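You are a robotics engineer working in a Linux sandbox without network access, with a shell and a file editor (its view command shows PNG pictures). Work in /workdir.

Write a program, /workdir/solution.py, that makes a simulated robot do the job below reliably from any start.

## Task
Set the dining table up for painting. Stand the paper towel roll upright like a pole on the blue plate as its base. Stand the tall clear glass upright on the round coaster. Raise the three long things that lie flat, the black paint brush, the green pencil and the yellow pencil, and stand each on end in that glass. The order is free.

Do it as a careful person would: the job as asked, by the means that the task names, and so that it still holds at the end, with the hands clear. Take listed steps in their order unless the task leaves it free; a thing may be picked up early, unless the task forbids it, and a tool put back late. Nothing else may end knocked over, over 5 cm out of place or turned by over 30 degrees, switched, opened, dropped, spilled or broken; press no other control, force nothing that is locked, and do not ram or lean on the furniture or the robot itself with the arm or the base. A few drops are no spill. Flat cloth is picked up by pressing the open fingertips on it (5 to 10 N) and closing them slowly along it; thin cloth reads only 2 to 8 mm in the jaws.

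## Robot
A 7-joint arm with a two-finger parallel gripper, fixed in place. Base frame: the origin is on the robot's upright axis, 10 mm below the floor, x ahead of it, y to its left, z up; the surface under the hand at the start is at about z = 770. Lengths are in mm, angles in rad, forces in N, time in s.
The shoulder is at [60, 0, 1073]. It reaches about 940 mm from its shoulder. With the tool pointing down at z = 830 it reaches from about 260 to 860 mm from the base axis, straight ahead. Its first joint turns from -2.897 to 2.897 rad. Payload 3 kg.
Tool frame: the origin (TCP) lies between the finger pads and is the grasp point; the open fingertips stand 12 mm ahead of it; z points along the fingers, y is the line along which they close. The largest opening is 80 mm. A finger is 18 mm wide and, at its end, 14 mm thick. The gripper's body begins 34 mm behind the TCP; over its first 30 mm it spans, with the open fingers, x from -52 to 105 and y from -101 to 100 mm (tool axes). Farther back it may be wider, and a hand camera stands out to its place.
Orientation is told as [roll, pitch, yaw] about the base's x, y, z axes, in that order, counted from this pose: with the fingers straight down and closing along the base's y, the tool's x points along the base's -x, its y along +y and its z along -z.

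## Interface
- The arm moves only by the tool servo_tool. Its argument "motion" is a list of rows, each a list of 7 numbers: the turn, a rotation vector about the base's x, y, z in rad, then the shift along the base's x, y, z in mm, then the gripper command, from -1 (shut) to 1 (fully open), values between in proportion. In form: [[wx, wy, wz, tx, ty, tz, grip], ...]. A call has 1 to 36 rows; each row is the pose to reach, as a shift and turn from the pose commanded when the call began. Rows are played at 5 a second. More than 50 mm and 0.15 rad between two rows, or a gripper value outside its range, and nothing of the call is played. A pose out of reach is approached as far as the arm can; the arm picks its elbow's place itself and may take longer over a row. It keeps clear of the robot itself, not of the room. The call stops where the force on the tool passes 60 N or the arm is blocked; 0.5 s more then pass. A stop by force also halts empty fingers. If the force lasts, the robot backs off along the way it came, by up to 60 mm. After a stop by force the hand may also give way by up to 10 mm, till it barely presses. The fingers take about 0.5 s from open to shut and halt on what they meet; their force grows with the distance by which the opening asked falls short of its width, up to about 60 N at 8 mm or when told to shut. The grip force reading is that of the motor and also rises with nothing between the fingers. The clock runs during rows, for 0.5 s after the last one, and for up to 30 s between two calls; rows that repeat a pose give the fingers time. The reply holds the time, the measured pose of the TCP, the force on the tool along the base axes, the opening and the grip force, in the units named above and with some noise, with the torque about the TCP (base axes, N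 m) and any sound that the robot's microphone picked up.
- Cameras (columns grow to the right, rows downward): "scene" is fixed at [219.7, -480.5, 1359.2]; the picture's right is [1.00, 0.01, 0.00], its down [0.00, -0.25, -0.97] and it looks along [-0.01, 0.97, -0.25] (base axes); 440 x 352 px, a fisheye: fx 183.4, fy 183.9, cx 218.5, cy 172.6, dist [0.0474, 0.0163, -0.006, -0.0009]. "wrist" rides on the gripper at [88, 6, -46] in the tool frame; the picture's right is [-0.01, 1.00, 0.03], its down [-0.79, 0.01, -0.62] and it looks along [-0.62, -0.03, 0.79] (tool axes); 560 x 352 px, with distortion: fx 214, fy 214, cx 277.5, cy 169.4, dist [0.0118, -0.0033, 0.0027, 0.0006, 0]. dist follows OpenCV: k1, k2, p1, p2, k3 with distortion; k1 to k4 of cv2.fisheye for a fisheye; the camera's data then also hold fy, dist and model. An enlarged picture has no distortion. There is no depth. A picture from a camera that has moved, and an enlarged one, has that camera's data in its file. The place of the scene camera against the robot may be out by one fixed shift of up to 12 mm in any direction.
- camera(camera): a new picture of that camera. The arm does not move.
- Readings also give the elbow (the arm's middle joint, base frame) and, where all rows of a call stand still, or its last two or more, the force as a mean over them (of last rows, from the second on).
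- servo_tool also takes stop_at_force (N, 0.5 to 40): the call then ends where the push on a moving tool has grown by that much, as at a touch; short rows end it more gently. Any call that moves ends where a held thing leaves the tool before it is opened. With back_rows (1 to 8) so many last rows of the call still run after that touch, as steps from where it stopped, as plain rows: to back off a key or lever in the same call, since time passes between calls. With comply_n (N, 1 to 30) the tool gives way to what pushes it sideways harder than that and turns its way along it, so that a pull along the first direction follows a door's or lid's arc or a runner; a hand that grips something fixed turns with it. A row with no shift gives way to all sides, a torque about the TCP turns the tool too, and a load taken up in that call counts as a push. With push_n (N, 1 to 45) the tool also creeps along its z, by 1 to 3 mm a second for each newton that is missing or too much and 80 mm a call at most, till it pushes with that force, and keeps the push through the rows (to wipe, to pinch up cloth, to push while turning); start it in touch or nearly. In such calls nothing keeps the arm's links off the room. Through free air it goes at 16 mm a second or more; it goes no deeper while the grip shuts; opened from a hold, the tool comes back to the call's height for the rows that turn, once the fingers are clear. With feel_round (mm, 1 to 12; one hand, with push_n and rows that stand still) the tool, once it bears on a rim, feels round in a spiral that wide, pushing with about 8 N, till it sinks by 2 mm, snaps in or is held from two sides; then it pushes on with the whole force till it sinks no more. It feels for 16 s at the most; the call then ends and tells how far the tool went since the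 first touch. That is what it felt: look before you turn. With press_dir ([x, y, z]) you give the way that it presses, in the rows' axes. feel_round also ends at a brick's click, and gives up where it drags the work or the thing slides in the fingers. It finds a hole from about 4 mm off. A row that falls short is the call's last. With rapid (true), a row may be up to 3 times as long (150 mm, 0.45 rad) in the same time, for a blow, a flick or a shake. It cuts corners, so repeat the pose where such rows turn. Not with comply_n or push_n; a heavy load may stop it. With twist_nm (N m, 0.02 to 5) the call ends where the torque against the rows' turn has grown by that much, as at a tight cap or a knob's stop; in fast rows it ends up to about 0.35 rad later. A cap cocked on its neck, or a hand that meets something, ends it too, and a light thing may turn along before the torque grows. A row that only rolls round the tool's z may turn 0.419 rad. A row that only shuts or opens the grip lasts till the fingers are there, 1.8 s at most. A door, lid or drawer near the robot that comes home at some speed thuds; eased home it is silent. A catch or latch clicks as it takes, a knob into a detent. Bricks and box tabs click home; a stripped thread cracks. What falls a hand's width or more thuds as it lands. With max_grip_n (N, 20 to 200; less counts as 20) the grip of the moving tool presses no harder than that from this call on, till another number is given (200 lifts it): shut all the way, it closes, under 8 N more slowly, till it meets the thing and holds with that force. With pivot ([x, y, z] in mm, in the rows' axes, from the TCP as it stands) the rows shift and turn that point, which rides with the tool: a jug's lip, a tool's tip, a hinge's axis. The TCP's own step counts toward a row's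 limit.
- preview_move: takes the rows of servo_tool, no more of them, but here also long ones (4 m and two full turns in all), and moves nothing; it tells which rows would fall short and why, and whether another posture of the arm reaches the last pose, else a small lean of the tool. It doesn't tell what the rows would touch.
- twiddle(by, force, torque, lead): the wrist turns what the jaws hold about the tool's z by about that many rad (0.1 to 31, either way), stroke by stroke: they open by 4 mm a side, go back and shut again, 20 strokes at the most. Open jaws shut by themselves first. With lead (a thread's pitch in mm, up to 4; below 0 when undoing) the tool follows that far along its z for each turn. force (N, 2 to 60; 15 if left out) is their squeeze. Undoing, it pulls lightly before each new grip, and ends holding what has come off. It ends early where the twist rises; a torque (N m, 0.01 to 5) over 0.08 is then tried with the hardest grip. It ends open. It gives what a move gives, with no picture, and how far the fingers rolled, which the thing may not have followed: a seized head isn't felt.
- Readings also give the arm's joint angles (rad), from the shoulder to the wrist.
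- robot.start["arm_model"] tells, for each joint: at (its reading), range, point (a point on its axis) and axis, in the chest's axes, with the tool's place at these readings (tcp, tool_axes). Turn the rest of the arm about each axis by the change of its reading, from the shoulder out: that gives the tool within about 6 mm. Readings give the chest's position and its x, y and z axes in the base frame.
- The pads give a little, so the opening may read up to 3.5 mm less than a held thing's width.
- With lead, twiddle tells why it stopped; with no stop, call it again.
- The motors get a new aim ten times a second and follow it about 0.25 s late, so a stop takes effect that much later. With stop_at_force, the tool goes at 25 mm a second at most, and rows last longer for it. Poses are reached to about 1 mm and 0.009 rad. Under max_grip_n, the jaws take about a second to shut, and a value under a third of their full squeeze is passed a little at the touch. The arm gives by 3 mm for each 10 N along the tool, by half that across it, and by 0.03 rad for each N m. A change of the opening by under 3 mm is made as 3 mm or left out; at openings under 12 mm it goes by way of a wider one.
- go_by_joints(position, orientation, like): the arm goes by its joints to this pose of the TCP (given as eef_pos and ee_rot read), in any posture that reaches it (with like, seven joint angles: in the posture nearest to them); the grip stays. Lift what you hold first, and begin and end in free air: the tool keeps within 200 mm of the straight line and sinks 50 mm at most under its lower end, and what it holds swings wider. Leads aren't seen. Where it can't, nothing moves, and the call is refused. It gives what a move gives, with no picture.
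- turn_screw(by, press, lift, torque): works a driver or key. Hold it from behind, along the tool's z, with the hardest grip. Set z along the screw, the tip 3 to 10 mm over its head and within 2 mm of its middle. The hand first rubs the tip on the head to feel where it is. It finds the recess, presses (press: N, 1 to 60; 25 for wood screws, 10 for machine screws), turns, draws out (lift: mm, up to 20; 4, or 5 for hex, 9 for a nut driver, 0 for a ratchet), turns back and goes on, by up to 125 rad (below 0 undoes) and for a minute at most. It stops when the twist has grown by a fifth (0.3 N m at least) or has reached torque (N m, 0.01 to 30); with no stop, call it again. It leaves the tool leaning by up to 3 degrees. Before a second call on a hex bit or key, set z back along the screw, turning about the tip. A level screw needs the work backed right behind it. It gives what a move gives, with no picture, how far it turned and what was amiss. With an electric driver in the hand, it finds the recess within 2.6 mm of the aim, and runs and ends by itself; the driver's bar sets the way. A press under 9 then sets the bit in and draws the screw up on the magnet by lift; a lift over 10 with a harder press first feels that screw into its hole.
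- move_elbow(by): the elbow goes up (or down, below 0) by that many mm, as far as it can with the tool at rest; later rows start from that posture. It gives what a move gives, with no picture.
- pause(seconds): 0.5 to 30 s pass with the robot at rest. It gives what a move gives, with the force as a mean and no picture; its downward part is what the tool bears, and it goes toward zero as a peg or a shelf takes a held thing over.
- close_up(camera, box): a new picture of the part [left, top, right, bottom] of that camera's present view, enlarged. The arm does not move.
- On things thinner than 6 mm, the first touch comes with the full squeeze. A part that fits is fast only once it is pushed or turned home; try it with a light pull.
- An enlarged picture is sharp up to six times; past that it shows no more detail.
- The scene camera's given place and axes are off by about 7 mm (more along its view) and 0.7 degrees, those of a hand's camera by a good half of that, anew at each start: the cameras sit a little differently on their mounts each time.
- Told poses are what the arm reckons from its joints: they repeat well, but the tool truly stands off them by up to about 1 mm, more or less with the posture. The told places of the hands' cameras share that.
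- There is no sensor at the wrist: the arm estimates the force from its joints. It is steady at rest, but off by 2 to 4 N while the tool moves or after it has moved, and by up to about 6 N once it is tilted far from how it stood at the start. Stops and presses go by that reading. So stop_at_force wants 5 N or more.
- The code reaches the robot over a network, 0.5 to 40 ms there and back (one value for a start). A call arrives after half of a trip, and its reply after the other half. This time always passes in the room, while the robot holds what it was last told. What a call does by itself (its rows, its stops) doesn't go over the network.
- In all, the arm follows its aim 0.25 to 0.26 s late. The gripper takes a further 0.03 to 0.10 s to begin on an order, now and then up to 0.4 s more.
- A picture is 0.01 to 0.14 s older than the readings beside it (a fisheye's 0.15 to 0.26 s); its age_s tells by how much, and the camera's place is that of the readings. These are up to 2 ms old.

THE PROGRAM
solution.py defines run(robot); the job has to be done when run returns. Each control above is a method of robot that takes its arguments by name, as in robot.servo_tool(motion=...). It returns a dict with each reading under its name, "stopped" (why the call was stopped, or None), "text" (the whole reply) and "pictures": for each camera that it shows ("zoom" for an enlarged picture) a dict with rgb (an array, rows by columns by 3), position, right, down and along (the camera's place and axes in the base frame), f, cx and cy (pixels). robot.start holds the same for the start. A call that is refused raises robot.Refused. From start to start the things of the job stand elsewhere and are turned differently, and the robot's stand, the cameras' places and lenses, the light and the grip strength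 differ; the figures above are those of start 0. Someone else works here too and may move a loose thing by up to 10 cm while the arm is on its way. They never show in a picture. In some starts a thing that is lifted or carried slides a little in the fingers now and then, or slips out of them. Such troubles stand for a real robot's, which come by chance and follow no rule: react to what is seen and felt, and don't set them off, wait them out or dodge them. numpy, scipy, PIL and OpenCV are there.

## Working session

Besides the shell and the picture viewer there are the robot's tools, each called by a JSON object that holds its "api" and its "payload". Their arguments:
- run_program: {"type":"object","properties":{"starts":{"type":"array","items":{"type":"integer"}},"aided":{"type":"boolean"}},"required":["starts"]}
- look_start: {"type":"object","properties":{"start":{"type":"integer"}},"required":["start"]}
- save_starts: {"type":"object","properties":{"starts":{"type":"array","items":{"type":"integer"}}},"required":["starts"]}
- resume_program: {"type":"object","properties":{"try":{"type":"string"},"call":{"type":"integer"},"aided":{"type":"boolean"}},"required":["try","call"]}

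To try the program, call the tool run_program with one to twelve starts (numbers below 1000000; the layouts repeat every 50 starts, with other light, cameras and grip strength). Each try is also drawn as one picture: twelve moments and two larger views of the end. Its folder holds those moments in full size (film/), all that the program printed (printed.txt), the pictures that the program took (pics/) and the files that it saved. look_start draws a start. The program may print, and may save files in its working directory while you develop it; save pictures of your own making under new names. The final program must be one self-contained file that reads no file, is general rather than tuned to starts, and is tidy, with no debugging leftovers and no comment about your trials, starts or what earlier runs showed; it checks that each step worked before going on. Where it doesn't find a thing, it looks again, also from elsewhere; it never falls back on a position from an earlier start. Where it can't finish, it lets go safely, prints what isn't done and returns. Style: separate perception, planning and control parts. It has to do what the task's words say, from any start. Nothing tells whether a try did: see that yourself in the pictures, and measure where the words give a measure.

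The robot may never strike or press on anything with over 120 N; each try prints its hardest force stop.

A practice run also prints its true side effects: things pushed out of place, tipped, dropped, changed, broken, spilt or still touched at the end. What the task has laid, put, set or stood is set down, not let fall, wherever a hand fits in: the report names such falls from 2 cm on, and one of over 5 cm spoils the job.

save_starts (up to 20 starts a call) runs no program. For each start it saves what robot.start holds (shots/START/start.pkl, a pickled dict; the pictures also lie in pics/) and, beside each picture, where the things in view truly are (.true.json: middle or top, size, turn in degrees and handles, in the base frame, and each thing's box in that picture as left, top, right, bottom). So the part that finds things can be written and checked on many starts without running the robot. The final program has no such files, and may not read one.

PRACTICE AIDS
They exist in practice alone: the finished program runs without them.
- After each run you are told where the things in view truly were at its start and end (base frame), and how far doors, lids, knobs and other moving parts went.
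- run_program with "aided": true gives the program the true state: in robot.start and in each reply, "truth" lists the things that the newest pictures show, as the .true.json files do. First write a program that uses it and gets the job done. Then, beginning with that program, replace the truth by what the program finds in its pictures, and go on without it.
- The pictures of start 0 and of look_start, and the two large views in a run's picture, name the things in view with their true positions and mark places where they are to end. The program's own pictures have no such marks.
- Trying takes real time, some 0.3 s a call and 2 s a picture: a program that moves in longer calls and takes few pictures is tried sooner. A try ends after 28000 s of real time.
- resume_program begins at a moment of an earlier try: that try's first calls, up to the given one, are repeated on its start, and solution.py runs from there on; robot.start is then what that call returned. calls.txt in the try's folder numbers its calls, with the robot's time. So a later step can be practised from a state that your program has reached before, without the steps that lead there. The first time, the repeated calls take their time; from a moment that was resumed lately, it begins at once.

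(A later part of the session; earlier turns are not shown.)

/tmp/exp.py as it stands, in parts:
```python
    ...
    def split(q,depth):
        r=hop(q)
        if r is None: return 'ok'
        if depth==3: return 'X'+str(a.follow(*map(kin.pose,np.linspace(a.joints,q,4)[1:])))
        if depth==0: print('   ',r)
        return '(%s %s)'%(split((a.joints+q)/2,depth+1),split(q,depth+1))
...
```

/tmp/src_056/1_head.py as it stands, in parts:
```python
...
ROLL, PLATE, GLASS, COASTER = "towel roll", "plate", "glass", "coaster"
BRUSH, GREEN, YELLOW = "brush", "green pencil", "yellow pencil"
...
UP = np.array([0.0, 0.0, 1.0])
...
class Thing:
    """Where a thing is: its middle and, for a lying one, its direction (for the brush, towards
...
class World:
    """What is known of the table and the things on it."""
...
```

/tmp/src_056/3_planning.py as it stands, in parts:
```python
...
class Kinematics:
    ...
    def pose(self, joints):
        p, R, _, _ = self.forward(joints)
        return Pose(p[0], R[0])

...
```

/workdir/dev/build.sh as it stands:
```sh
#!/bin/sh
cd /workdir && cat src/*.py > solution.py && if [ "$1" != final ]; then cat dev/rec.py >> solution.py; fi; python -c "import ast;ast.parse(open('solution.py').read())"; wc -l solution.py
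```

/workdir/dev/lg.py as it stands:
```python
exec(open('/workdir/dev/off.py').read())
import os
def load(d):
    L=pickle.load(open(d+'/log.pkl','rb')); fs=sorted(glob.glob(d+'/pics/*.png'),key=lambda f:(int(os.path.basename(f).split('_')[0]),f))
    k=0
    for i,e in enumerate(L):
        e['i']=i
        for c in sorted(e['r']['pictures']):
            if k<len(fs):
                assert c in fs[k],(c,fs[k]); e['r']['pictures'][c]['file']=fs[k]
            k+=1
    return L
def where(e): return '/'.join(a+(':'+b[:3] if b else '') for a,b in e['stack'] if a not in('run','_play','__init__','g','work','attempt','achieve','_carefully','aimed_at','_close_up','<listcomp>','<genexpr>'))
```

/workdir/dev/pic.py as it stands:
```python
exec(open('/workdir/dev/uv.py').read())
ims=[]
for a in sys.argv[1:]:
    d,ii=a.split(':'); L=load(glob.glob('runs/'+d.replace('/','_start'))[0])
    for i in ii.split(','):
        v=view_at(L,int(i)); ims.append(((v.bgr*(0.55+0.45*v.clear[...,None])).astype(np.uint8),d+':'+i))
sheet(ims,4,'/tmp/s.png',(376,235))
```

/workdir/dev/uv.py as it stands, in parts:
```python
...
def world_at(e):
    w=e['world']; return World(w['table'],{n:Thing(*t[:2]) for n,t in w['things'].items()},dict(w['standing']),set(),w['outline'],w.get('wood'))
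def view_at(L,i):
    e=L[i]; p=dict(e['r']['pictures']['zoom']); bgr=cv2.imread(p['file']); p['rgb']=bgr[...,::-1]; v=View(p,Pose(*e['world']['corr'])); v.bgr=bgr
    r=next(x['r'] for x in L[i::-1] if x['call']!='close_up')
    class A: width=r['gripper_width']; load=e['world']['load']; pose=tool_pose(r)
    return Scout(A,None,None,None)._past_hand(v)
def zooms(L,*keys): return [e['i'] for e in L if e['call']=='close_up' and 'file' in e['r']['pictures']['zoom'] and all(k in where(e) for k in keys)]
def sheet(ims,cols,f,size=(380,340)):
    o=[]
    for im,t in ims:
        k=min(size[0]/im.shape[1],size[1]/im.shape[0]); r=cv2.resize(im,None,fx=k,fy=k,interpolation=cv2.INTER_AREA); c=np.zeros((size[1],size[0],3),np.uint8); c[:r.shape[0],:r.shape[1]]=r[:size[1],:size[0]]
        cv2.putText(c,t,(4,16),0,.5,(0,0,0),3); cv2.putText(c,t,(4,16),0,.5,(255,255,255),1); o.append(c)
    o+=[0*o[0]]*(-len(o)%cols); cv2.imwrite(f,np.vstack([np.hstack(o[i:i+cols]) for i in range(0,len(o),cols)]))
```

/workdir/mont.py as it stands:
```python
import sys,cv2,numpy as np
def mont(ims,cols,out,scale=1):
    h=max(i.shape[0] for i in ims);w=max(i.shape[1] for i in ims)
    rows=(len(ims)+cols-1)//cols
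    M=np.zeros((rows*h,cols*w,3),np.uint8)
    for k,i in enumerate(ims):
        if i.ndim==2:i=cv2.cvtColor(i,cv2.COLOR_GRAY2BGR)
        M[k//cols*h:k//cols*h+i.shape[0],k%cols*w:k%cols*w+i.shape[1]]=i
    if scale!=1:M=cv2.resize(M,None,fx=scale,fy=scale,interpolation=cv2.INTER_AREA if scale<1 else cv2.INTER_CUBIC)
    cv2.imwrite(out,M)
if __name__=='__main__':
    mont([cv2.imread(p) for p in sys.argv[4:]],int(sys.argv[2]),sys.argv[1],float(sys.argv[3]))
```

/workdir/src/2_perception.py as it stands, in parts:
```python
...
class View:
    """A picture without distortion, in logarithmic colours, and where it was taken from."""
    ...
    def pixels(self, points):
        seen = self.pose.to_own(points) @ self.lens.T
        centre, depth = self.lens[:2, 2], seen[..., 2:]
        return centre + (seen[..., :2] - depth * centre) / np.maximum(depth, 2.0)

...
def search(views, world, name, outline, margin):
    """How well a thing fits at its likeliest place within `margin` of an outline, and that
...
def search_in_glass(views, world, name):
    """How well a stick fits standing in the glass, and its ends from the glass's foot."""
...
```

```bash
cd /workdir && tail -22 src/2_perception.py; python - <<'E'
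import glob,re,numpy as np,collections
D=collections.defaultdict(list)
for f in sorted(glob.glob('runs/0[3-5]*/dbg.txt')):
    if f<'runs/037' or 'runs/047'<f<'runs/055': continue
    for l in open(f):
        m=re.match(r'(\d+) search (.*?)<(\w+) (\S+)',l)
        if m: D[m[2],m[3]].append((float(m[4]),f[5:-8].replace('_start','/')+':'+m[1]))
for k in sorted(D):
    v=np.array([x[0] for x in D[k]]); print(k,len(v),np.histogram(v,[-9,.2,.3,.4,.5,.6,.7,.8,9])[0],[ '%.2f %s'%x for x in sorted(D[k]) if .4<x[0]<.6][:6] if k[0]!='plate' else '')
E
```

```text
    """How well a stick fits standing in the glass, and its ends from the glass's foot."""
    foot = world.foot_of(GLASS)
    lows = np.vstack([circle(0, 1), circle(8, 6), circle(15, 12), circle(22, 18)])
    rims = np.vstack([circle(0, 1), circle(10, 12), circle(20, 24), circle(29.5, 48)])
    ways = rims - lows[:, None] + (HEIGHT[GLASS] - GLASS_FLOOR) * UP
    ways /= np.linalg.norm(ways, axis=-1, keepdims=True)
    lows = np.broadcast_to(lows[:, None] + GLASS_FLOOR * UP, ways.shape).reshape(-1, 3)
    ways = ways.reshape(-1, 3)
    coloured = np.r_[20:120:8, 172:216:4] if name == BRUSH else np.r_[26:150:6]
    points = foot + lows[:, None] + coloured[:, None] * ways[:, None]
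    shown = seen = 0.0
    for view in views:
        fineness = view.lens[0, 0] / view.pose.to_own(world.top_of(GLASS))[2]
        image = (blackness(view) if name == BRUSH else
                 painted([blurred(paint(view), 0.8) for paint in paints_of(name)], 16 * fineness))
        shown = shown + view.sample(blurred(image, 1.5 * fineness) * view.clear, points).mean(1)
        seen = seen + view.sample(view.clear, points).mean(1)
    fits = shown / np.maximum(seen, 0.7 * len(views))
    best = np.argmax(fits)
    return fits[best], lows[best] + np.outer([0, LENGTH[name]], ways[best])


('brush', 'find_near') 125 [ 0  0  1  0  0  2 23 99] []
('brush', 'find_on_table') 140 [ 1  1 59  7  1  3 60  8] ['0.56 042/507:538']
('coaster', 'find_near') 285 [  0   0   0   0   0   0  34 251] []
('coaster', 'find_on_table') 68 [ 0  0  0  0  1  1 34 32] ['0.58 057/546:46']
('glass', 'find_near') 663 [  0  11   8   8  28  27  77 504] ['0.41 041/510:53', '0.41 041/510:59', '0.42 037/484:87', '0.44 037/484:62', '0.45 037/484:112', '0.45 041/510:55']
('glass', 'find_on_table') 74 [ 0  0  0  1  1  3 14 55] ['0.43 037/484:50', '0.52 041/511:47']
('green pencil', 'find_near') 156 [  0   0   0   0   0   0   8 148] []
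('green pencil', 'find_on_table') 176 [91  5  9  0  0  0  1 70] []
('plate', 'find_near') 322 [ 11   1  22  17  10  15  19 227] 
('plate', 'find_on_table') 120 [22 19  7  2  9  3 34 24] 
('towel roll', 'find_near') 375 [  1   0   0   1   0   2   1 370] ['0.41 039/508:63']
('towel roll', 'roll_is_lifted') 89 [72  8  2  0  0  0  2  5] []
('yellow pencil', 'find_near') 177 [  0   1   0   6   7  14  20 129] ['0.43 037/484:424', '0.46 037/484:418', '0.46 037/484:428', '0.47 042/516:162', '0.49 037/484:412', '0.49 042/516:158']
('yellow pencil', 'find_on_table') 84 [ 0  4  0 12  0  0  5 63] ['0.44 037/484:444', '0.44 037/484:449', '0.44 037/484:485', '0.44 037/484:490', '0.46 037/484:454', '0.46 037/484:459']
```

```bash
cd /workdir && python - <<'E'
import glob,re,numpy as np,collections
D=collections.defaultdict(list)
for f in sorted(glob.glob('runs/0[3-5]*/dbg.txt')):
    if f<'runs/038' or 'runs/047'<f<'runs/055': continue
    for l in open(f):
        m=re.match(r'(\d+) search (glass|yellow pencil|brush)<(\w+) (\S+)',l)
        if m and .4<float(m[4])<.66: D[f[5:-8],m[2]].append(m[1]+':'+m[4]+'T'*(m[3]=='find_on_table'))
for k in D: print(*k,*D[k][:12])
E
```

```text
038_start479 yellow pencil 168:0.62
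038_start490 glass 215:0.63
039_start499 yellow pencil 59:0.59
039_start502 yellow pencil 134:0.63
039_start504 glass 83:0.64
039_start505 glass 217:0.65
039_start506 yellow pencil 153:0.58
039_start507 glass 235:0.60
039_start508 glass 187:0.53
041_start499 yellow pencil 54:0.62
041_start499 glass 248:0.63
041_start507 glass 258:0.59
041_start510 glass 45:0.65T 47:0.62 53:0.41 55:0.45 59:0.41
041_start511 glass 47:0.52T
041_start512 glass 107:0.65
042_start499 yellow pencil 53:0.56
042_start499 glass 151:0.65 244:0.62
042_start507 glass 375:0.62
042_start507 brush 538:0.56T
042_start516 glass 101:0.62
042_start516 yellow pencil 158:0.49 162:0.47
042_start517 yellow pencil 164:0.59
044_start521 yellow pencil 136:0.65
044_start522 yellow pencil 126:0.62
044_start522 glass 194:0.63
044_start523 yellow pencil 184:0.64
044_start529 brush 51:0.63T
044_start529 yellow pencil 167:0.55
055_start1634 yellow pencil 154:0.64
055_start2334 yellow pencil 154:0.62
```

```bash
cd /workdir && export OMP_NUM_THREADS=1 OPENBLAS_NUM_THREADS=1 && python dev/pic.py 041/510:47,53,55,59 042/516:158 044/529:167 042/499:53 039/506:153 039/508:187 042/517:164 055/2334:154 044/522:126; awk '$1>=44 && $1<=70' runs/041_start510/dbg.txt | head -30;  awk '$1>=156 && $1<=170' runs/042_start516/dbg.txt
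```

```text
44 travel <look_at Move(c1.1 h0 t0.00)
45 search towel roll<find_near 0.86 (862.3 -54.3 h0)
45 search glass<find_on_table 0.65 (258.1 89.7 h0)
46 travel <look_at Move(c1.2 h0 t0.00)
47 search glass<find_near 0.62 (177.3 52.4 h0)
48 travel <look_at Move(c4.2 h0 t0.00)
49 search glass<find_near 0.38 (230.6 141.2 h0)
53 search glass<find_near 0.41 (187.4 60.5 h0)
54 travel <look_at Move(c8.1 h0 t0.00)
55 search glass<find_near 0.45 (225.0 -46.7 h0)
59 search glass<find_near 0.41 (178.5 4.5 h0)
60 travel <look_at Move(c9.5 h0 t0.00)
61 search glass<find_near 0.34 (150.6 -18.6 h0)
65 search glass<find_near 0.39 (276.6 184.1 h0)
67 travel <_views_from Move(c0.7 h0 t0.00)
156 search_in_glass green pencil<seen_in_glass 0.55 [[0, 15, 9], [0, 34, 180]]
157 travel <look_at Move(c0.6 h0 t0.00)
158 search yellow pencil<find_near 0.49 (524.8 217.9 h48)
162 search yellow pencil<find_near 0.47 (522.0 214.7 h48)
163 travel <look_at Move(c2.2 h0 t0.00)
164 search yellow pencil<find_near 0.93 (523.7 219.1 h46)
165 travel <look_at Move(c0.7 h0 t0.00)
166 search yellow pencil<find_near 0.94 (523.0 218.3 h46)
168 travel <_approach Move(c1.6 h226 t0.50)
169 still_there yellow pencil<confirm True
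```

View /tmp/s.png

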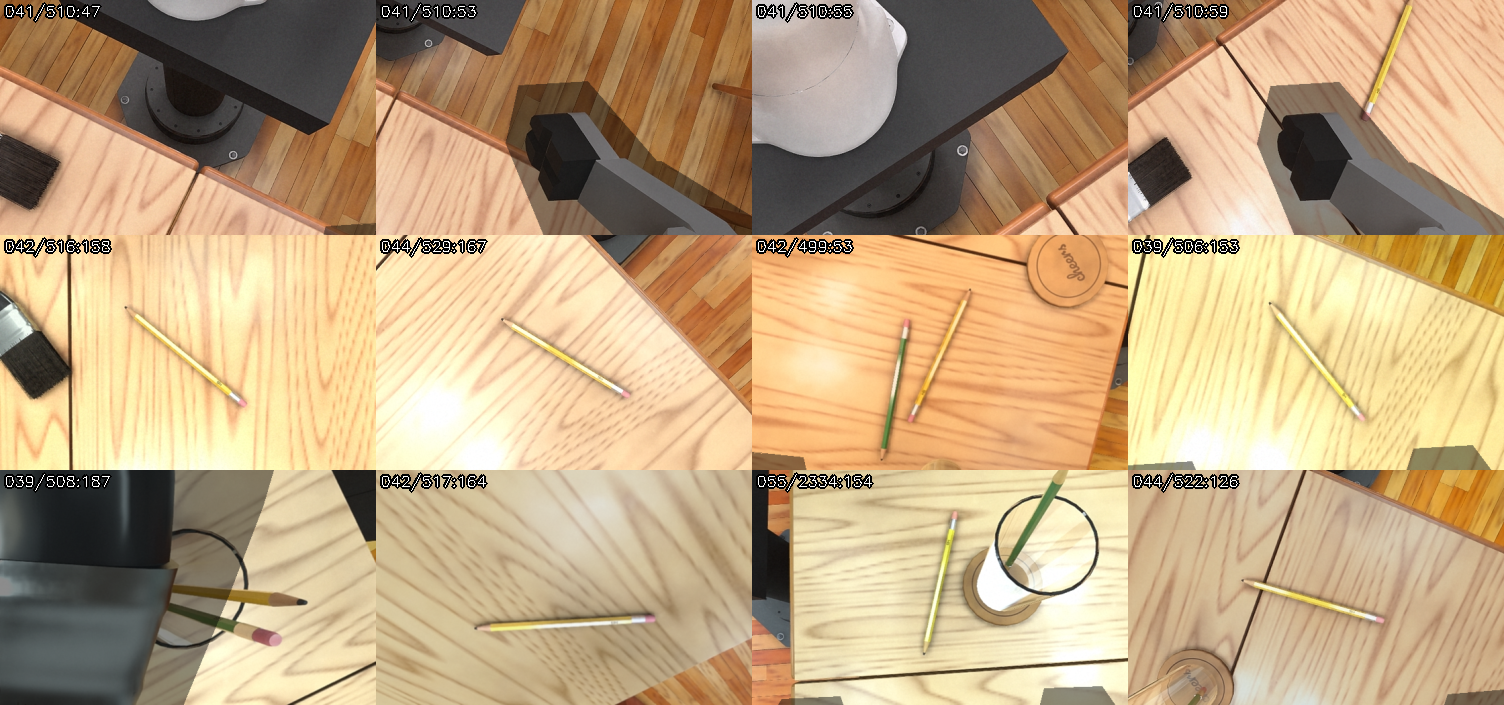

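```bash
cd /workdir && export OMP_NUM_THREADS=1 OPENBLAS_NUM_THREADS=1 && for r in 037 038 039 041 042 044 046 055 056; do cat runs/${r}_*/printed.txt; done | sed -E 's/stopped in row [0-9]+: //; s/-?[0-9]+ degrees/N/' | cut -c1-80 | sort | uniq -c | sort -rn | head -24; python - <<'E'
exec(open('/workdir/dev/uv.py').read())
for d in sorted(glob.glob('runs/0[3-5]*')):
    if not os.path.exists(d+'/log.pkl') or d<'runs/037': continue
    L=pickle.load(open(d+'/log.pkl','rb'))
    for i,e in enumerate(L):
        if 'left the tool' in str(e['r'].get('stopped')):
            p=next(x['r'] for x in L[i-1::-1] if x['call']!='close_up')
            print(d[5:],i,where(e)[-50:],'w',p['gripper_width'],'F',p['finger_force'],'->',e['r']['gripper_width'],'h %.0f'%(e['r']['eef_pos'][2]-e['world']['table']))
E
```

```text
     86 The table is set up for painting.
     46 REFUSED go_by_joints it found no way there; nothing moved
     18 glass: no grasp brings it onto its base
     18 brush: the arm was stopped: the held thing left the tool; the commanded pose is 
     13 green pencil: it was felt to stand in the glass, but can't be seen there
     11 towel roll: the plate was not found
      9 towel roll: it does not bear where it should
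      9 brush: the brush is no longer where it was
      7 brush: the brush was not found
      6 glass: it slid in the fingers or met something
      6 brush: it has turned in the fingers by N
      5 yellow pencil: the fingers stand 0 mm apart
      4 yellow pencil: it has turned in the fingers by N
      4 green pencil: the arm was stopped: the held thing left the tool; the commanded p
      4 green pencil: it is out of the hand's reach
      3 yellow pencil: it did not come down on the glass's floor
      3 towel roll: the towel roll is no longer where it was
      3 green pencil: the fingers stand 0 mm apart
      3 green pencil: it has turned in the fingers by N
      2 yellow pencil: the yellow pencil was not found
      2 yellow pencil: the yellow pencil is no longer where it was
      2 yellow pencil: the arm was stopped: the held thing left the tool; the commanded 
      2 towel roll: the fingers met something on their way down
      2 green pencil: the green pencil is no longer where it was
037_start476 181 move_stick:bru/_take_stick:bru/move/follow w 49.6 F 29.3 -> 0.0 h 73
037_start482 162 move_stick:bru/_take_stick:bru/move/follow w 49.2 F 41.0 -> 0.0 h 75
038_start491 185 move_stick:bru/_take_stick:bru/move/follow w 49.7 F 24.4 -> 0.0 h 73
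038_start496 168 move_stick:bru/_take_stick:bru/move/follow w 49.8 F 41.8 -> 0.0 h 74
038_start496 181 move_stick:bru/_take_stick:bru/move/follow w 49.8 F 42.3 -> 10.0 h 74
039_start499 227 d:gla/_found_near:gla/look_at:gla/travel/_swing_to w 49.3 F 46.5 -> 0.0 h 108
039_start499 247 d:gla/_found_near:gla/look_at:gla/travel/_swing_to w 49.3 F 45.8 -> 0.0 h 253
041_start499 130 move_stick:gre/_take_stick:gre/move/follow w 6.1 F 45.8 -> 0.0 h 74
041_start511 130 move_stick:gre/_insert2:gre/travel/_swing_to w 6.2 F 37.1 -> 0.0 h 356
042_start507 439 e_stick:bru/_take2:bru/_take_stick:bru/move/follow w 49.6 F 27.7 -> 0.0 h 69
042_start507 455 move_stick:bru/_insert2:bru/travel/_swing_to w 49.6 F 28.6 -> 0.0 h 286
042_start507 498 e_stick:bru/_take2:bru/_take_stick:bru/move/follow w 49.6 F 27.9 -> 0.0 h 75
042_start507 523 ove_stick:bru/_insert2:bru/travel/_swing_to/follow w 49.6 F 27.6 -> 0.0 h 433
042_start517 218 e_stick:bru/_take2:bru/_take_stick:bru/move/follow w 49.7 F 21.4 -> 0.0 h 68
055_start2334 200 _found_near:gla/look_at:gla/travel/swing/_swing_to w 49.4 F 30.8 -> 0.0 h 88
```

```bash
cd /workdir && dev/build.sh && awk 'length>100' src/*.py
```

```text
2211 solution.py
```

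{"api": "run_program", "payload": {"starts": [546,553]}}

```text
start 546: the program ran to its end; ended at 429 s after 279 calls; force stops 0; side effects: none; picture: runs/058_start546/film.png
truly, at the start (base frame, mm): paper towel roll middle [802.0, 150.0, 904.0], turned -78.0 degrees; waffle plate middle [835.0, -260.0, 778.0], turned 63.0 degrees; water glass middle [810.0, 336.0, 835.0], turned 136.0 degrees; coaster middle [607.0, 196.0, 768.0], turned -36.0 degrees; paint brush middle [566.0, -301.0, 773.0], turned 123.0 degrees; pencil middle [696.0, 479.0, 769.0], turned 82.0 degrees; pencil middle [495.0, 283.0, 769.0], turned -2.0 degrees
truly, at the end (base frame, mm): paper towel roll middle [838.0, -262.0, 918.0], turned -82.0 degrees; waffle plate middle [839.0, -263.0, 778.0], turned 63.0 degrees; water glass middle [608.0, 195.0, 842.0], turned 88.0 degrees; coaster middle [608.0, 196.0, 768.0], turned -36.0 degrees; paint brush middle [612.0, 186.0, 891.0], turned 120.0 degrees; pencil middle [595.0, 215.0, 867.0], turned -56.0 degrees; pencil middle [617.0, 217.0, 867.0], turned -120.0 degrees
towel roll: it slid in the fingers or met something
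brush: it has turned in the fingers by 4 degrees
green pencil: it was felt to stand in the glass, but can't be seen there
The table is set up for painting.

start 553: the program ran to its end; ended at 350 s after 213 calls; force stops 0; side effects: none; picture: runs/058_start553/film.png
truly, at the start (base frame, mm): paper towel roll middle [842.0, 121.0, 901.0], turned -160.0 degrees; waffle plate middle [821.0, -248.0, 774.0], turned -179.0 degrees; water glass middle [686.0, 322.0, 832.0], turned 14.0 degrees; coaster middle [591.0, -99.0, 765.0], turned -6.0 degrees; paint brush middle [500.0, 74.0, 770.0], turned -108.0 degrees; pencil middle [557.0, 500.0, 765.0], turned -43.0 degrees; pencil middle [459.0, 254.0, 765.0], turned 21.0 degrees
truly, at the end (base frame, mm): paper towel roll middle [821.0, -249.0, 915.0], turned -160.0 degrees; waffle plate middle [821.0, -249.0, 774.0], turned -179.0 degrees; water glass middle [591.0, -99.0, 839.0], turned 15.0 degrees; coaster middle [591.0, -99.0, 765.0], turned -6.0 degrees; paint brush middle [590.0, -107.0, 888.0], turned 89.0 degrees; pencil middle [592.0, -75.0, 863.0], turned -109.0 degrees; pencil middle [610.0, -85.0, 863.0], turned 39.0 degrees
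green pencil: the fingers stand 0 mm apart
The table is set up for painting.
```

```bash
cd /workdir && export OMP_NUM_THREADS=1 OPENBLAS_NUM_THREADS=1 && python - <<'E'
exec(open('/workdir/dev/uv.py').read())
ims=[]
for d in sorted(glob.glob('runs/0[3-5]*'))[::-1]:
    if not os.path.exists(d+'/log.pkl') or d<'runs/037' or "green pencil: it was felt" not in open(d+'/printed.txt').read(): continue
    L=load(d); z=zooms(L,'undone/seen_in_glass')[:4]; V=[view_at(L,i) for i in z]; w=world_at(L[z[0]])
    one=[search_in_glass([v],w,GREEN)[0] for v in V]
    print(d[5:],np.round(one,2),'best pair %.2f'%max(search_in_glass(list(p),w,GREEN)[0] for p in itertools.combinations(V,2)))
    for v,i,f in zip(V,z,one):
        h,wd=v.bgr.shape[:2]; ims.append((v.bgr[:,wd//4:3*wd//4],'%s %.2f'%(d.split('start')[1],f)))
sheet(ims[:32],8,'/tmp/s.png',(188,235))
E
```

```text
058_start546 [0.04 0.5  0.22 0.23] best pair 0.32
055_start2334 [0.55 0.06 0.45 0.22] best pair 0.33
055_start1877 [0.17 0.46 0.2  0.04] best pair 0.25
044_start527 [0.18 0.05 0.3  0.09] best pair 0.19
044_start526 [0.02 0.4  0.28 0.09] best pair 0.21
044_start521 [0.08 0.47 0.07 0.25] best pair 0.30
```

View /tmp/s.png

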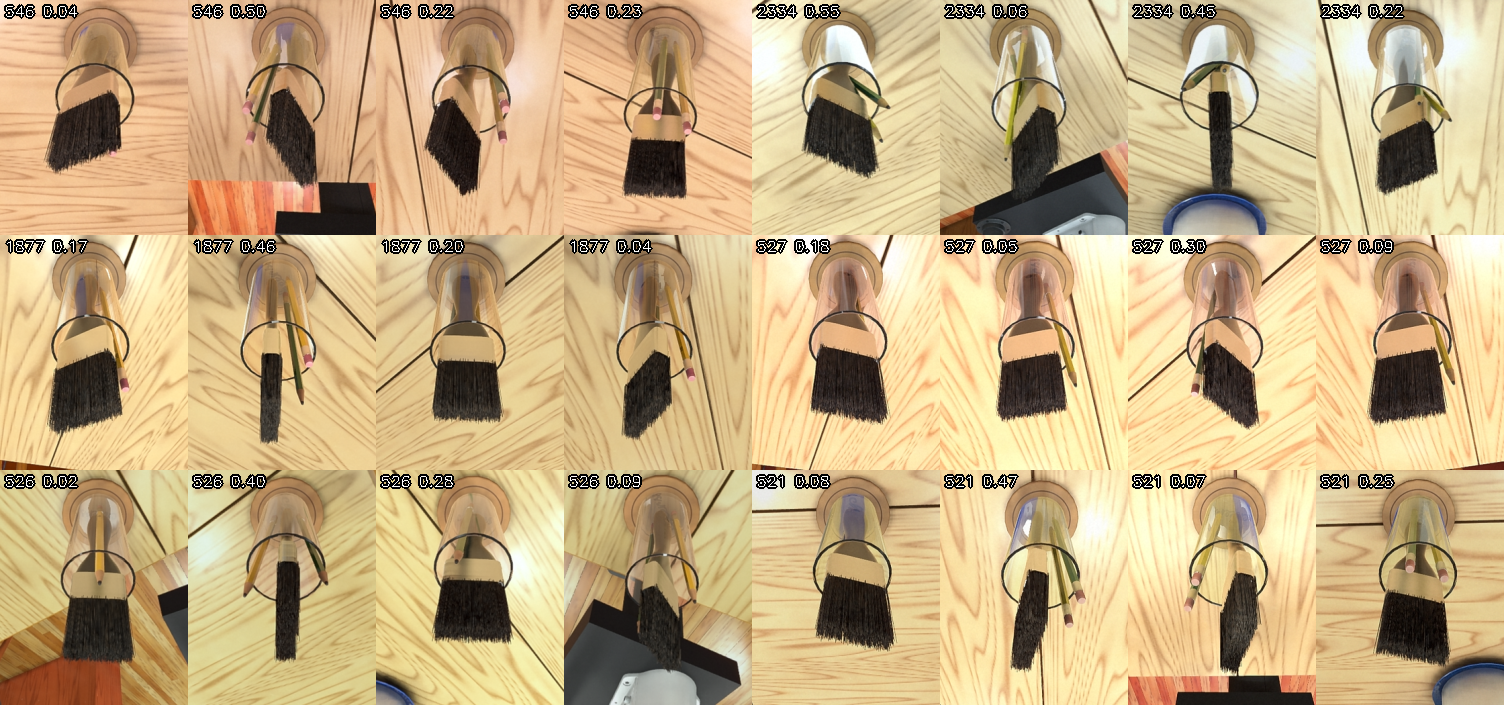

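```bash
cd /workdir && dev/build.sh final && cp solution.py dev/final_candidate.py && md5sum solution.py
```

```text
2162 solution.py
15d0b69f97642028f6dbdef03fdf496c  solution.py
```

{"api": "run_program", "payload": {"starts": [554,555,556,557,558,559,560,561,562,563,564,565]}}

```text
start 554: the program ran to its end; ended at 377 s after 228 calls; force stops 0; side effects: none; picture: runs/059_start554/film.png
truly, at the start (base frame, mm): paper towel roll middle [876.0, 144.0, 905.0], turned 76.0 degrees; waffle plate middle [662.0, -317.0, 778.0], turned -155.0 degrees; water glass middle [683.0, 279.0, 835.0], turned 175.0 degrees; coaster middle [657.0, -71.0, 769.0], turned 163.0 degrees; paint brush middle [400.0, -156.0, 773.0], turned 63.0 degrees; pencil middle [557.0, 263.0, 769.0], turned 51.0 degrees; pencil middle [474.0, 121.0, 769.0], turned -160.0 degrees
truly, at the end (base frame, mm): paper towel roll middle [662.0, -317.0, 918.0], turned 77.0 degrees; waffle plate middle [663.0, -317.0, 778.0], turned -156.0 degrees; water glass middle [657.0, -70.0, 842.0], turned 175.0 degrees; coaster middle [657.0, -71.0, 769.0], turned 163.0 degrees; paint brush middle [650.0, -73.0, 891.0], turned 31.0 degrees; pencil middle [678.0, -57.0, 867.0], turned 40.0 degrees; pencil middle [659.0, -47.0, 867.0], turned -96.0 degrees
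green pencil: the green pencil is no longer where it was
The table is set up for painting.

start 555: the program ran to its end; ended at 396 s after 247 calls; force stops 0; side effects: none; picture: runs/059_start555/film.png
truly, at the start (base frame, mm): paper towel roll middle [943.0, 48.0, 901.0], turned -96.0 degrees; waffle plate middle [655.0, -208.0, 774.0], turned 60.0 degrees; water glass middle [801.0, 247.0, 831.0], turned 139.0 degrees; coaster middle [613.0, 292.0, 765.0], turned 6.0 degrees; paint brush middle [478.0, 23.0, 770.0], turned -17.0 degrees; pencil middle [764.0, 464.0, 765.0], turned 98.0 degrees; pencil middle [492.0, 314.0, 765.0], turned -49.0 degrees
truly, at the end (base frame, mm): paper towel roll middle [655.0, -208.0, 915.0], turned -128.0 degrees; waffle plate middle [654.0, -208.0, 774.0], turned 59.0 degrees; water glass middle [614.0, 292.0, 838.0], turned 139.0 degrees; coaster middle [613.0, 292.0, 765.0], turned 6.0 degrees; paint brush middle [614.0, 293.0, 887.0], turned 105.0 degrees; pencil middle [620.0, 268.0, 863.0], turned -75.0 degrees; pencil middle [596.0, 309.0, 863.0], turned -41.0 degrees
The table is set up for painting.

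start 556: the program ran to its end; ended at 407 s after 276 calls; force stops 0; side effects: none; picture: runs/059_start556/film.png
truly, at the start (base frame, mm): paper towel roll middle [466.0, -777.0, 899.0], turned -102.0 degrees; waffle plate middle [220.0, -669.0, 772.0], turned -53.0 degrees; water glass middle [592.0, -357.0, 830.0], turned 99.0 degrees; coaster middle [588.0, -521.0, 763.0], turned -58.0 degrees; paint brush middle [190.0, -400.0, 768.0], turned 21.0 degrees; pencil middle [724.0, -208.0, 763.0], turned -107.0 degrees; pencil middle [565.0, -135.0, 763.0], turned -172.0 degrees
truly, at the end (base frame, mm): paper towel roll middle [219.0, -669.0, 911.0], turned -112.0 degrees; waffle plate middle [219.0, -669.0, 772.0], turned -53.0 degrees; water glass middle [589.0, -522.0, 837.0], turned 99.0 degrees; coaster middle [588.0, -521.0, 763.0], turned -58.0 degrees; paint brush middle [581.0, -524.0, 886.0], turned 14.0 degrees
green pencil: it was felt to stand in the glass, but can't be seen there
The table is set up for painting.

start 557: the program ran to its end; ended at 447 s after 286 calls; force stops 0; side effects: none; picture: runs/059_start557/film.png
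truly, at the start (base frame, mm): paper towel roll middle [852.0, -158.0, 897.0], turned 103.0 degrees; waffle plate middle [606.0, -315.0, 770.0], turned 88.0 degrees; water glass middle [740.0, 209.0, 827.0], turned 46.0 degrees; coaster middle [515.0, 85.0, 761.0], turned 154.0 degrees; paint brush middle [430.0, -133.0, 765.0], turned 96.0 degrees; pencil middle [539.0, 412.0, 761.0], turned 23.0 degrees; pencil middle [400.0, 158.0, 761.0], turned 106.0 degrees
truly, at the end (base frame, mm): paper towel roll middle [606.0, -316.0, 909.0], turned 87.0 degrees; waffle plate middle [607.0, -315.0, 770.0], turned 88.0 degrees; water glass middle [515.0, 85.0, 834.0], turned 46.0 degrees; coaster middle [515.0, 85.0, 761.0], turned 154.0 degrees; paint brush middle [514.0, 89.0, 882.0], turned 130.0 degrees; pencil middle [494.0, 96.0, 859.0], turned 179.0 degrees; pencil middle [497.0, 83.0, 858.0], turned 174.0 degrees
brush: it has turned in the fingers by 4 degrees
green pencil: it was felt to stand in the glass, but can't be seen there
The table is set up for painting.

start 558: the program ran to its end; ended at 444 s after 307 calls; force stops 0; side effects: none; picture: runs/059_start558/film.png
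truly, at the start (base frame, mm): paper towel roll middle [852.0, -25.0, 891.0], turned -161.0 degrees; waffle plate middle [867.0, -238.0, 764.0], turned 26.0 degrees; water glass middle [806.0, 464.0, 821.0], turned -53.0 degrees; coaster middle [562.0, -86.0, 755.0], turned -28.0 degrees; paint brush middle [419.0, 41.0, 760.0], turned -14.0 degrees; pencil middle [483.0, 369.0, 755.0], turned 167.0 degrees; pencil middle [468.0, 196.0, 755.0], turned 4.0 degrees
truly, at the end (base frame, mm): paper towel roll middle [867.0, -239.0, 904.0], turned -160.0 degrees; waffle plate middle [867.0, -239.0, 764.0], turned 26.0 degrees; water glass middle [561.0, -86.0, 828.0], turned -173.0 degrees; coaster middle [562.0, -86.0, 755.0], turned -28.0 degrees; paint brush middle [562.0, -93.0, 877.0], turned 89.0 degrees; pencil middle [577.0, -68.0, 853.0], turned 50.0 degrees
green pencil: it was felt to stand in the glass, but can't be seen there
The table is set up for painting.

start 559: the program ran to its end; ended at 339 s after 210 calls; force stops 0; side effects: none; picture: runs/059_start559/film.png
truly, at the start (base frame, mm): paper towel roll middle [843.0, -16.0, 904.0], turned -44.0 degrees; waffle plate middle [580.0, -320.0, 777.0], turned -80.0 degrees; water glass middle [674.0, 296.0, 835.0], turned -114.0 degrees; coaster middle [725.0, 149.0, 768.0], turned 90.0 degrees; paint brush middle [564.0, -100.0, 773.0], turned 174.0 degrees; pencil middle [552.0, 417.0, 768.0], turned 63.0 degrees; pencil middle [480.0, 113.0, 768.0], turned -104.0 degrees
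truly, at the end (base frame, mm): paper towel roll middle [577.0, -321.0, 917.0], turned -76.0 degrees; waffle plate middle [576.0, -322.0, 777.0], turned -79.0 degrees; water glass middle [726.0, 149.0, 841.0], turned -114.0 degrees; coaster middle [725.0, 149.0, 768.0], turned 90.0 degrees; paint brush middle [720.0, 145.0, 890.0], turned 45.0 degrees; pencil middle [721.0, 172.0, 866.0], turned 130.0 degrees; pencil middle [744.0, 161.0, 866.0], turned -133.0 degrees
The table is set up for painting.

start 560: the program ran to its end; ended at 474 s after 292 calls; force stops 0; side effects: none; picture: runs/059_start560/film.png
truly, at the start (base frame, mm): paper towel roll middle [863.0, -55.0, 907.0], turned -80.0 degrees; waffle plate middle [621.0, -251.0, 781.0], turned -86.0 degrees; water glass middle [851.0, 242.0, 838.0], turned 60.0 degrees; coaster middle [548.0, -44.0, 771.0], turned -155.0 degrees; paint brush middle [356.0, -118.0, 776.0], turned 91.0 degrees; pencil middle [644.0, 460.0, 772.0], turned 122.0 degrees; pencil middle [404.0, 277.0, 772.0], turned 119.0 degrees
truly, at the end (base frame, mm): paper towel roll middle [621.0, -251.0, 920.0], turned -115.0 degrees; waffle plate middle [621.0, -250.0, 781.0], turned -86.0 degrees; water glass middle [548.0, -45.0, 845.0], turned 1.0 degrees; coaster middle [548.0, -45.0, 771.0], turned -155.0 degrees; paint brush middle [555.0, -43.0, 894.0], turned -166.0 degrees; pencil middle [525.0, -51.0, 870.0], turned 18.0 degrees
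brush: the brush is no longer where it was
green pencil: it was felt to stand in the glass, but can't be seen there
The table is set up for painting.

start 561: the program ran to its end; ended at 330 s after 217 calls; force stops 0; side effects: none; picture: runs/059_start561/film.png
truly, at the start (base frame, mm): paper towel roll middle [836.0, -69.0, 892.0], turned -103.0 degrees; waffle plate middle [688.0, -324.0, 765.0], turned -37.0 degrees; water glass middle [860.0, 206.0, 822.0], turned 69.0 degrees; coaster middle [597.0, 164.0, 756.0], turned -91.0 degrees; paint brush middle [377.0, -91.0, 761.0], turned -51.0 degrees; pencil middle [563.0, 342.0, 756.0], turned 3.0 degrees; pencil middle [406.0, 196.0, 756.0], turned 34.0 degrees
truly, at the end (base frame, mm): paper towel roll middle [687.0, -324.0, 904.0], turned -98.0 degrees; waffle plate middle [688.0, -324.0, 765.0], turned -38.0 degrees; water glass middle [598.0, 163.0, 829.0], turned 39.0 degrees; coaster middle [597.0, 164.0, 756.0], turned -91.0 degrees; paint brush middle [600.0, 161.0, 878.0], turned 119.0 degrees; pencil middle [613.0, 155.0, 851.0], turned 34.0 degrees; pencil middle [604.0, 186.0, 854.0], turned -95.0 degrees
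brush: the fingers did not come down on the table
The table is set up for painting.

start 562: the program ran to its end; ended at 383 s after 237 calls; force stops 0; side effects: none; picture: runs/059_start562/film.png
truly, at the start (base frame, mm): paper towel roll middle [643.0, -658.0, 907.0], turned -118.0 degrees; waffle plate middle [327.0, -644.0, 780.0], turned 1.0 degrees; water glass middle [657.0, -345.0, 838.0], turned 153.0 degrees; coaster middle [403.0, -404.0, 771.0], turned 20.0 degrees; paint brush middle [81.0, -423.0, 776.0], turned -120.0 degrees; pencil middle [689.0, -172.0, 772.0], turned 11.0 degrees; pencil middle [499.0, -83.0, 772.0], turned -75.0 degrees
truly, at the end (base frame, mm): paper towel roll middle [327.0, -645.0, 920.0], turned -120.0 degrees; waffle plate middle [327.0, -645.0, 780.0], turned 1.0 degrees; water glass middle [403.0, -404.0, 845.0], turned 153.0 degrees; coaster middle [403.0, -404.0, 771.0], turned 20.0 degrees; paint brush middle [404.0, -404.0, 894.0], turned 1.0 degrees; pencil middle [426.0, -401.0, 869.0], turned 19.0 degrees; pencil middle [415.0, -391.0, 870.0], turned -4.0 degrees
brush: the arm was stopped: stopped in row 4: the held thing left the tool; the commanded pose is now the measured one
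The table is set up for painting.

start 563: the program ran to its end; ended at 438 s after 289 calls; force stops 0; side effects: none; picture: runs/059_start563/film.png
truly, at the start (base frame, mm): paper towel roll middle [929.0, -19.0, 901.0], turned -135.0 degrees; waffle plate middle [694.0, -210.0, 774.0], turned -56.0 degrees; water glass middle [718.0, 540.0, 832.0], turned -17.0 degrees; coaster middle [776.0, 314.0, 765.0], turned 79.0 degrees; paint brush middle [649.0, 74.0, 770.0], turned -153.0 degrees; pencil middle [581.0, 360.0, 766.0], turned -50.0 degrees; pencil middle [482.0, 263.0, 766.0], turned -175.0 degrees
truly, at the end (base frame, mm): paper towel roll middle [693.0, -213.0, 914.0], turned -142.0 degrees; waffle plate middle [693.0, -215.0, 774.0], turned -55.0 degrees; water glass middle [780.0, 324.0, 839.0], turned -20.0 degrees; coaster middle [776.0, 314.0, 765.0], turned 79.0 degrees; paint brush middle [779.0, 316.0, 886.0], turned -82.0 degrees
towel roll: it does not bear where it should
green pencil: it has turned in the fingers by 4 degrees
green pencil: it was felt to stand in the glass, but can't be seen there
The table is set up for painting.

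start 564: the program ran to its end; ended at 345 s after 200 calls; force stops 0; side effects: none; picture: runs/059_start564/film.png
truly, at the start (base frame, mm): paper towel roll middle [758.0, 230.0, 894.0], turned -66.0 degrees; waffle plate middle [823.0, -193.0, 767.0], turned -167.0 degrees; water glass middle [830.0, 375.0, 825.0], turned 129.0 degrees; coaster middle [517.0, 342.0, 758.0], turned -119.0 degrees; paint brush middle [420.0, 17.0, 763.0], turned 109.0 degrees; pencil middle [655.0, 549.0, 759.0], turned -66.0 degrees; pencil middle [416.0, 371.0, 759.0], turned -59.0 degrees
truly, at the end (base frame, mm): paper towel roll middle [822.0, -193.0, 908.0], turned -68.0 degrees; waffle plate middle [823.0, -193.0, 767.0], turned -167.0 degrees; water glass middle [518.0, 342.0, 832.0], turned 84.0 degrees; coaster middle [517.0, 342.0, 758.0], turned -119.0 degrees; paint brush middle [524.0, 337.0, 881.0], turned 151.0 degrees; pencil middle [502.0, 360.0, 857.0], turned 134.0 degrees; pencil middle [494.0, 337.0, 857.0], turned 15.0 degrees
The table is set up for painting.

start 565: the program ran to its end; ended at 424 s after 273 calls; force stops 0; side effects: none; picture: runs/059_start565/film.png
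truly, at the start (base frame, mm): paper towel roll middle [917.0, 73.0, 906.0], turned 137.0 degrees; waffle plate middle [745.0, -232.0, 779.0], turned 157.0 degrees; water glass middle [813.0, 222.0, 837.0], turned 151.0 degrees; coaster middle [607.0, 11.0, 770.0], turned 10.0 degrees; paint brush middle [444.0, -185.0, 775.0], turned 74.0 degrees; pencil middle [683.0, 480.0, 771.0], turned 171.0 degrees; pencil middle [520.0, 214.0, 771.0], turned -23.0 degrees
truly, at the end (base frame, mm): paper towel roll middle [744.0, -233.0, 920.0], turned 135.0 degrees; waffle plate middle [745.0, -233.0, 779.0], turned 157.0 degrees; water glass middle [607.0, 12.0, 844.0], turned 121.0 degrees; coaster middle [607.0, 11.0, 770.0], turned 10.0 degrees; paint brush middle [606.0, 14.0, 893.0], turned 61.0 degrees; pencil middle [610.0, 36.0, 868.0], turned 94.0 degrees; pencil middle [594.0, -7.0, 868.0], turned -122.0 degrees
yellow pencil: the arm was stopped: stopped in row 4: the held thing left the tool; the commanded pose is now the measured one
brush: it has turned in the fingers by 4 degrees
green pencil: it was felt to stand in the glass, but can't be seen there
The table is set up for painting.
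```

```bash
cd /workdir && export OMP_NUM_THREADS=1 OPENBLAS_NUM_THREADS=1 && cat runs/059_start556/pics/002_zoom.json | head -c 600; python - <<'E'
exec(open('/workdir/dev/uv.py').read())
import json
G={556:(589,-522,837),558:(561,-86,828),560:(548,-45,845),563:(780,324,839)}; ims=[]
for s,g in G.items():
    hit=[]
    for f in sorted(glob.glob('runs/059_start%d/pics/*_zoom.json'%s)):
        c=json.load(open(f)); im=cv2.imread(f[:-4]+'png'); c['rgb']=im[...,::-1]
        if 'f' not in c: c['f']=c['fx']
        v=View(c); g=np.array(g,float); px=v.pixels(g+40*UP)/im.shape[1::-1]
        if np.abs(px-.5).max()<.2 and np.linalg.norm(v.pose.p-g)<450: hit.append((im,'%d:%s'%(s,f.split('/')[-1][:3])))
    print(s,[h[1] for h in hit[-6:]],f[-13:])
    ims+=[(im[:,im.shape[1]//5:4*im.shape[1]//5],t) for im,t in hit[-5:]]
sheet(ims,5,'/tmp/s.png',(290,280))
E
```

```text
556 ['556:257', '556:259', '556:261', '556:264', '556:266', '556:268'] 312_zoom.json
558 ['558:288', '558:290', '558:292', '558:294', '558:296', '558:298'] 342_zoom.json
560 ['560:271', '560:273', '560:276', '560:278', '560:280', '560:285'] 329_zoom.json
563 ['563:266', '563:268', '563:270', '563:273', '563:275', '563:277'] 323_zoom.jsoncat: runs/059_start556/pics/002_zoom.json: No such file or directory
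```

View /tmp/s.png

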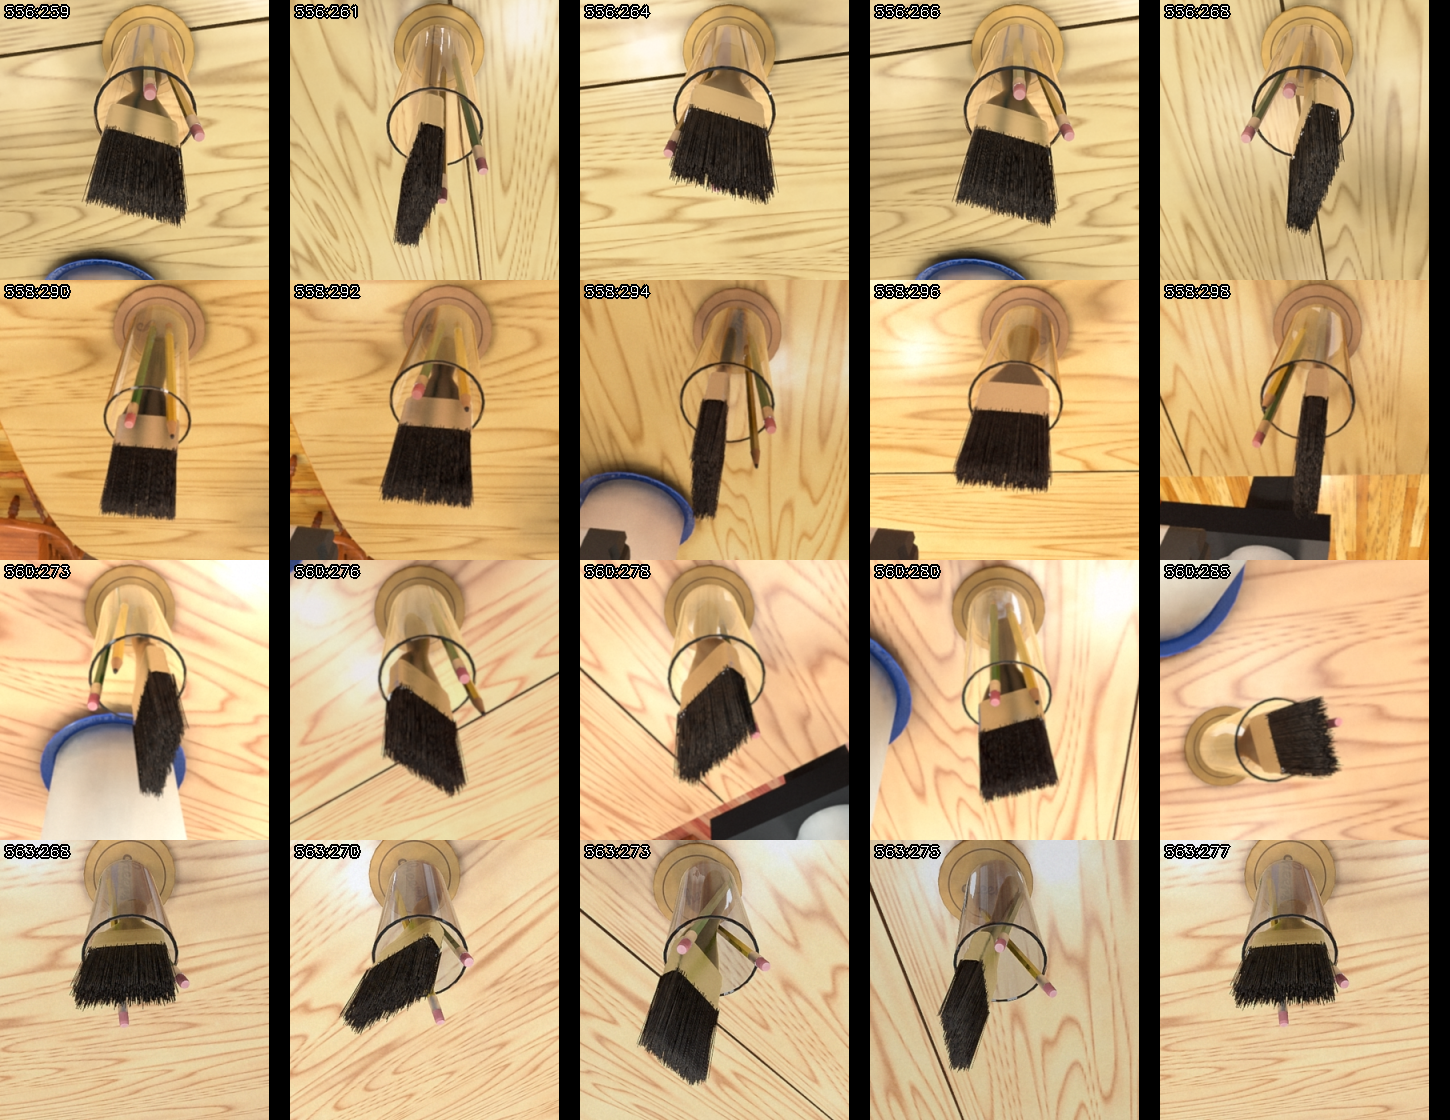

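```bash
cd /workdir && export OMP_NUM_THREADS=1 OPENBLAS_NUM_THREADS=1 && python - <<'E'
exec(open('/workdir/dev/uv.py').read())
import json
s,g=563,np.array((778,320,839.)); hit=[]
for f in sorted(glob.glob('runs/059_start%d/pics/*_zoom.json'%s)):
    c=json.load(open(f)); im=cv2.imread(f[:-4]+'png'); c['rgb']=im[...,::-1]
    if 'f' not in c: c['f']=c['fx']
    v=View(c); px=v.pixels(g+40*UP)/im.shape[1::-1]
    if np.abs(px-.5).max()<.3 and np.linalg.norm(v.pose.p-g)<450:
        w=World(761.5,{GLASS:Thing(g[:2]),COASTER:Thing(np.array([776.,314]))}); fit,t=search([v],w,GLASS,g[:2],30.)
        hit.append((im,'%s %.2f %.0f %.0f'%(f.split('/')[-1][:3],fit,*t.xy)))
print([h[1] for h in hit])
sheet(hit[:20],5,'/tmp/s.png',(300,190))
E
```

```text
['126 0.17 806 315', '138 0.45 773 314', '147 0.94 782 313', '161 0.93 784 312', '180 0.89 774 309', '182 0.84 771 318', '198 0.91 784 312', '212 0.86 774 309', '214 0.82 771 318', '230 0.89 784 312', '249 0.61 777 317', '251 0.65 774 327', '258 0.80 773 324', '260 0.62 786 322', '262 0.64 777 317', '264 0.65 773 327', '266 0.68 773 323', '268 0.51 781 317', '270 0.62 778 318', '273 0.61 774 327', '275 0.70 773 323', '277 0.50 781 317']
```

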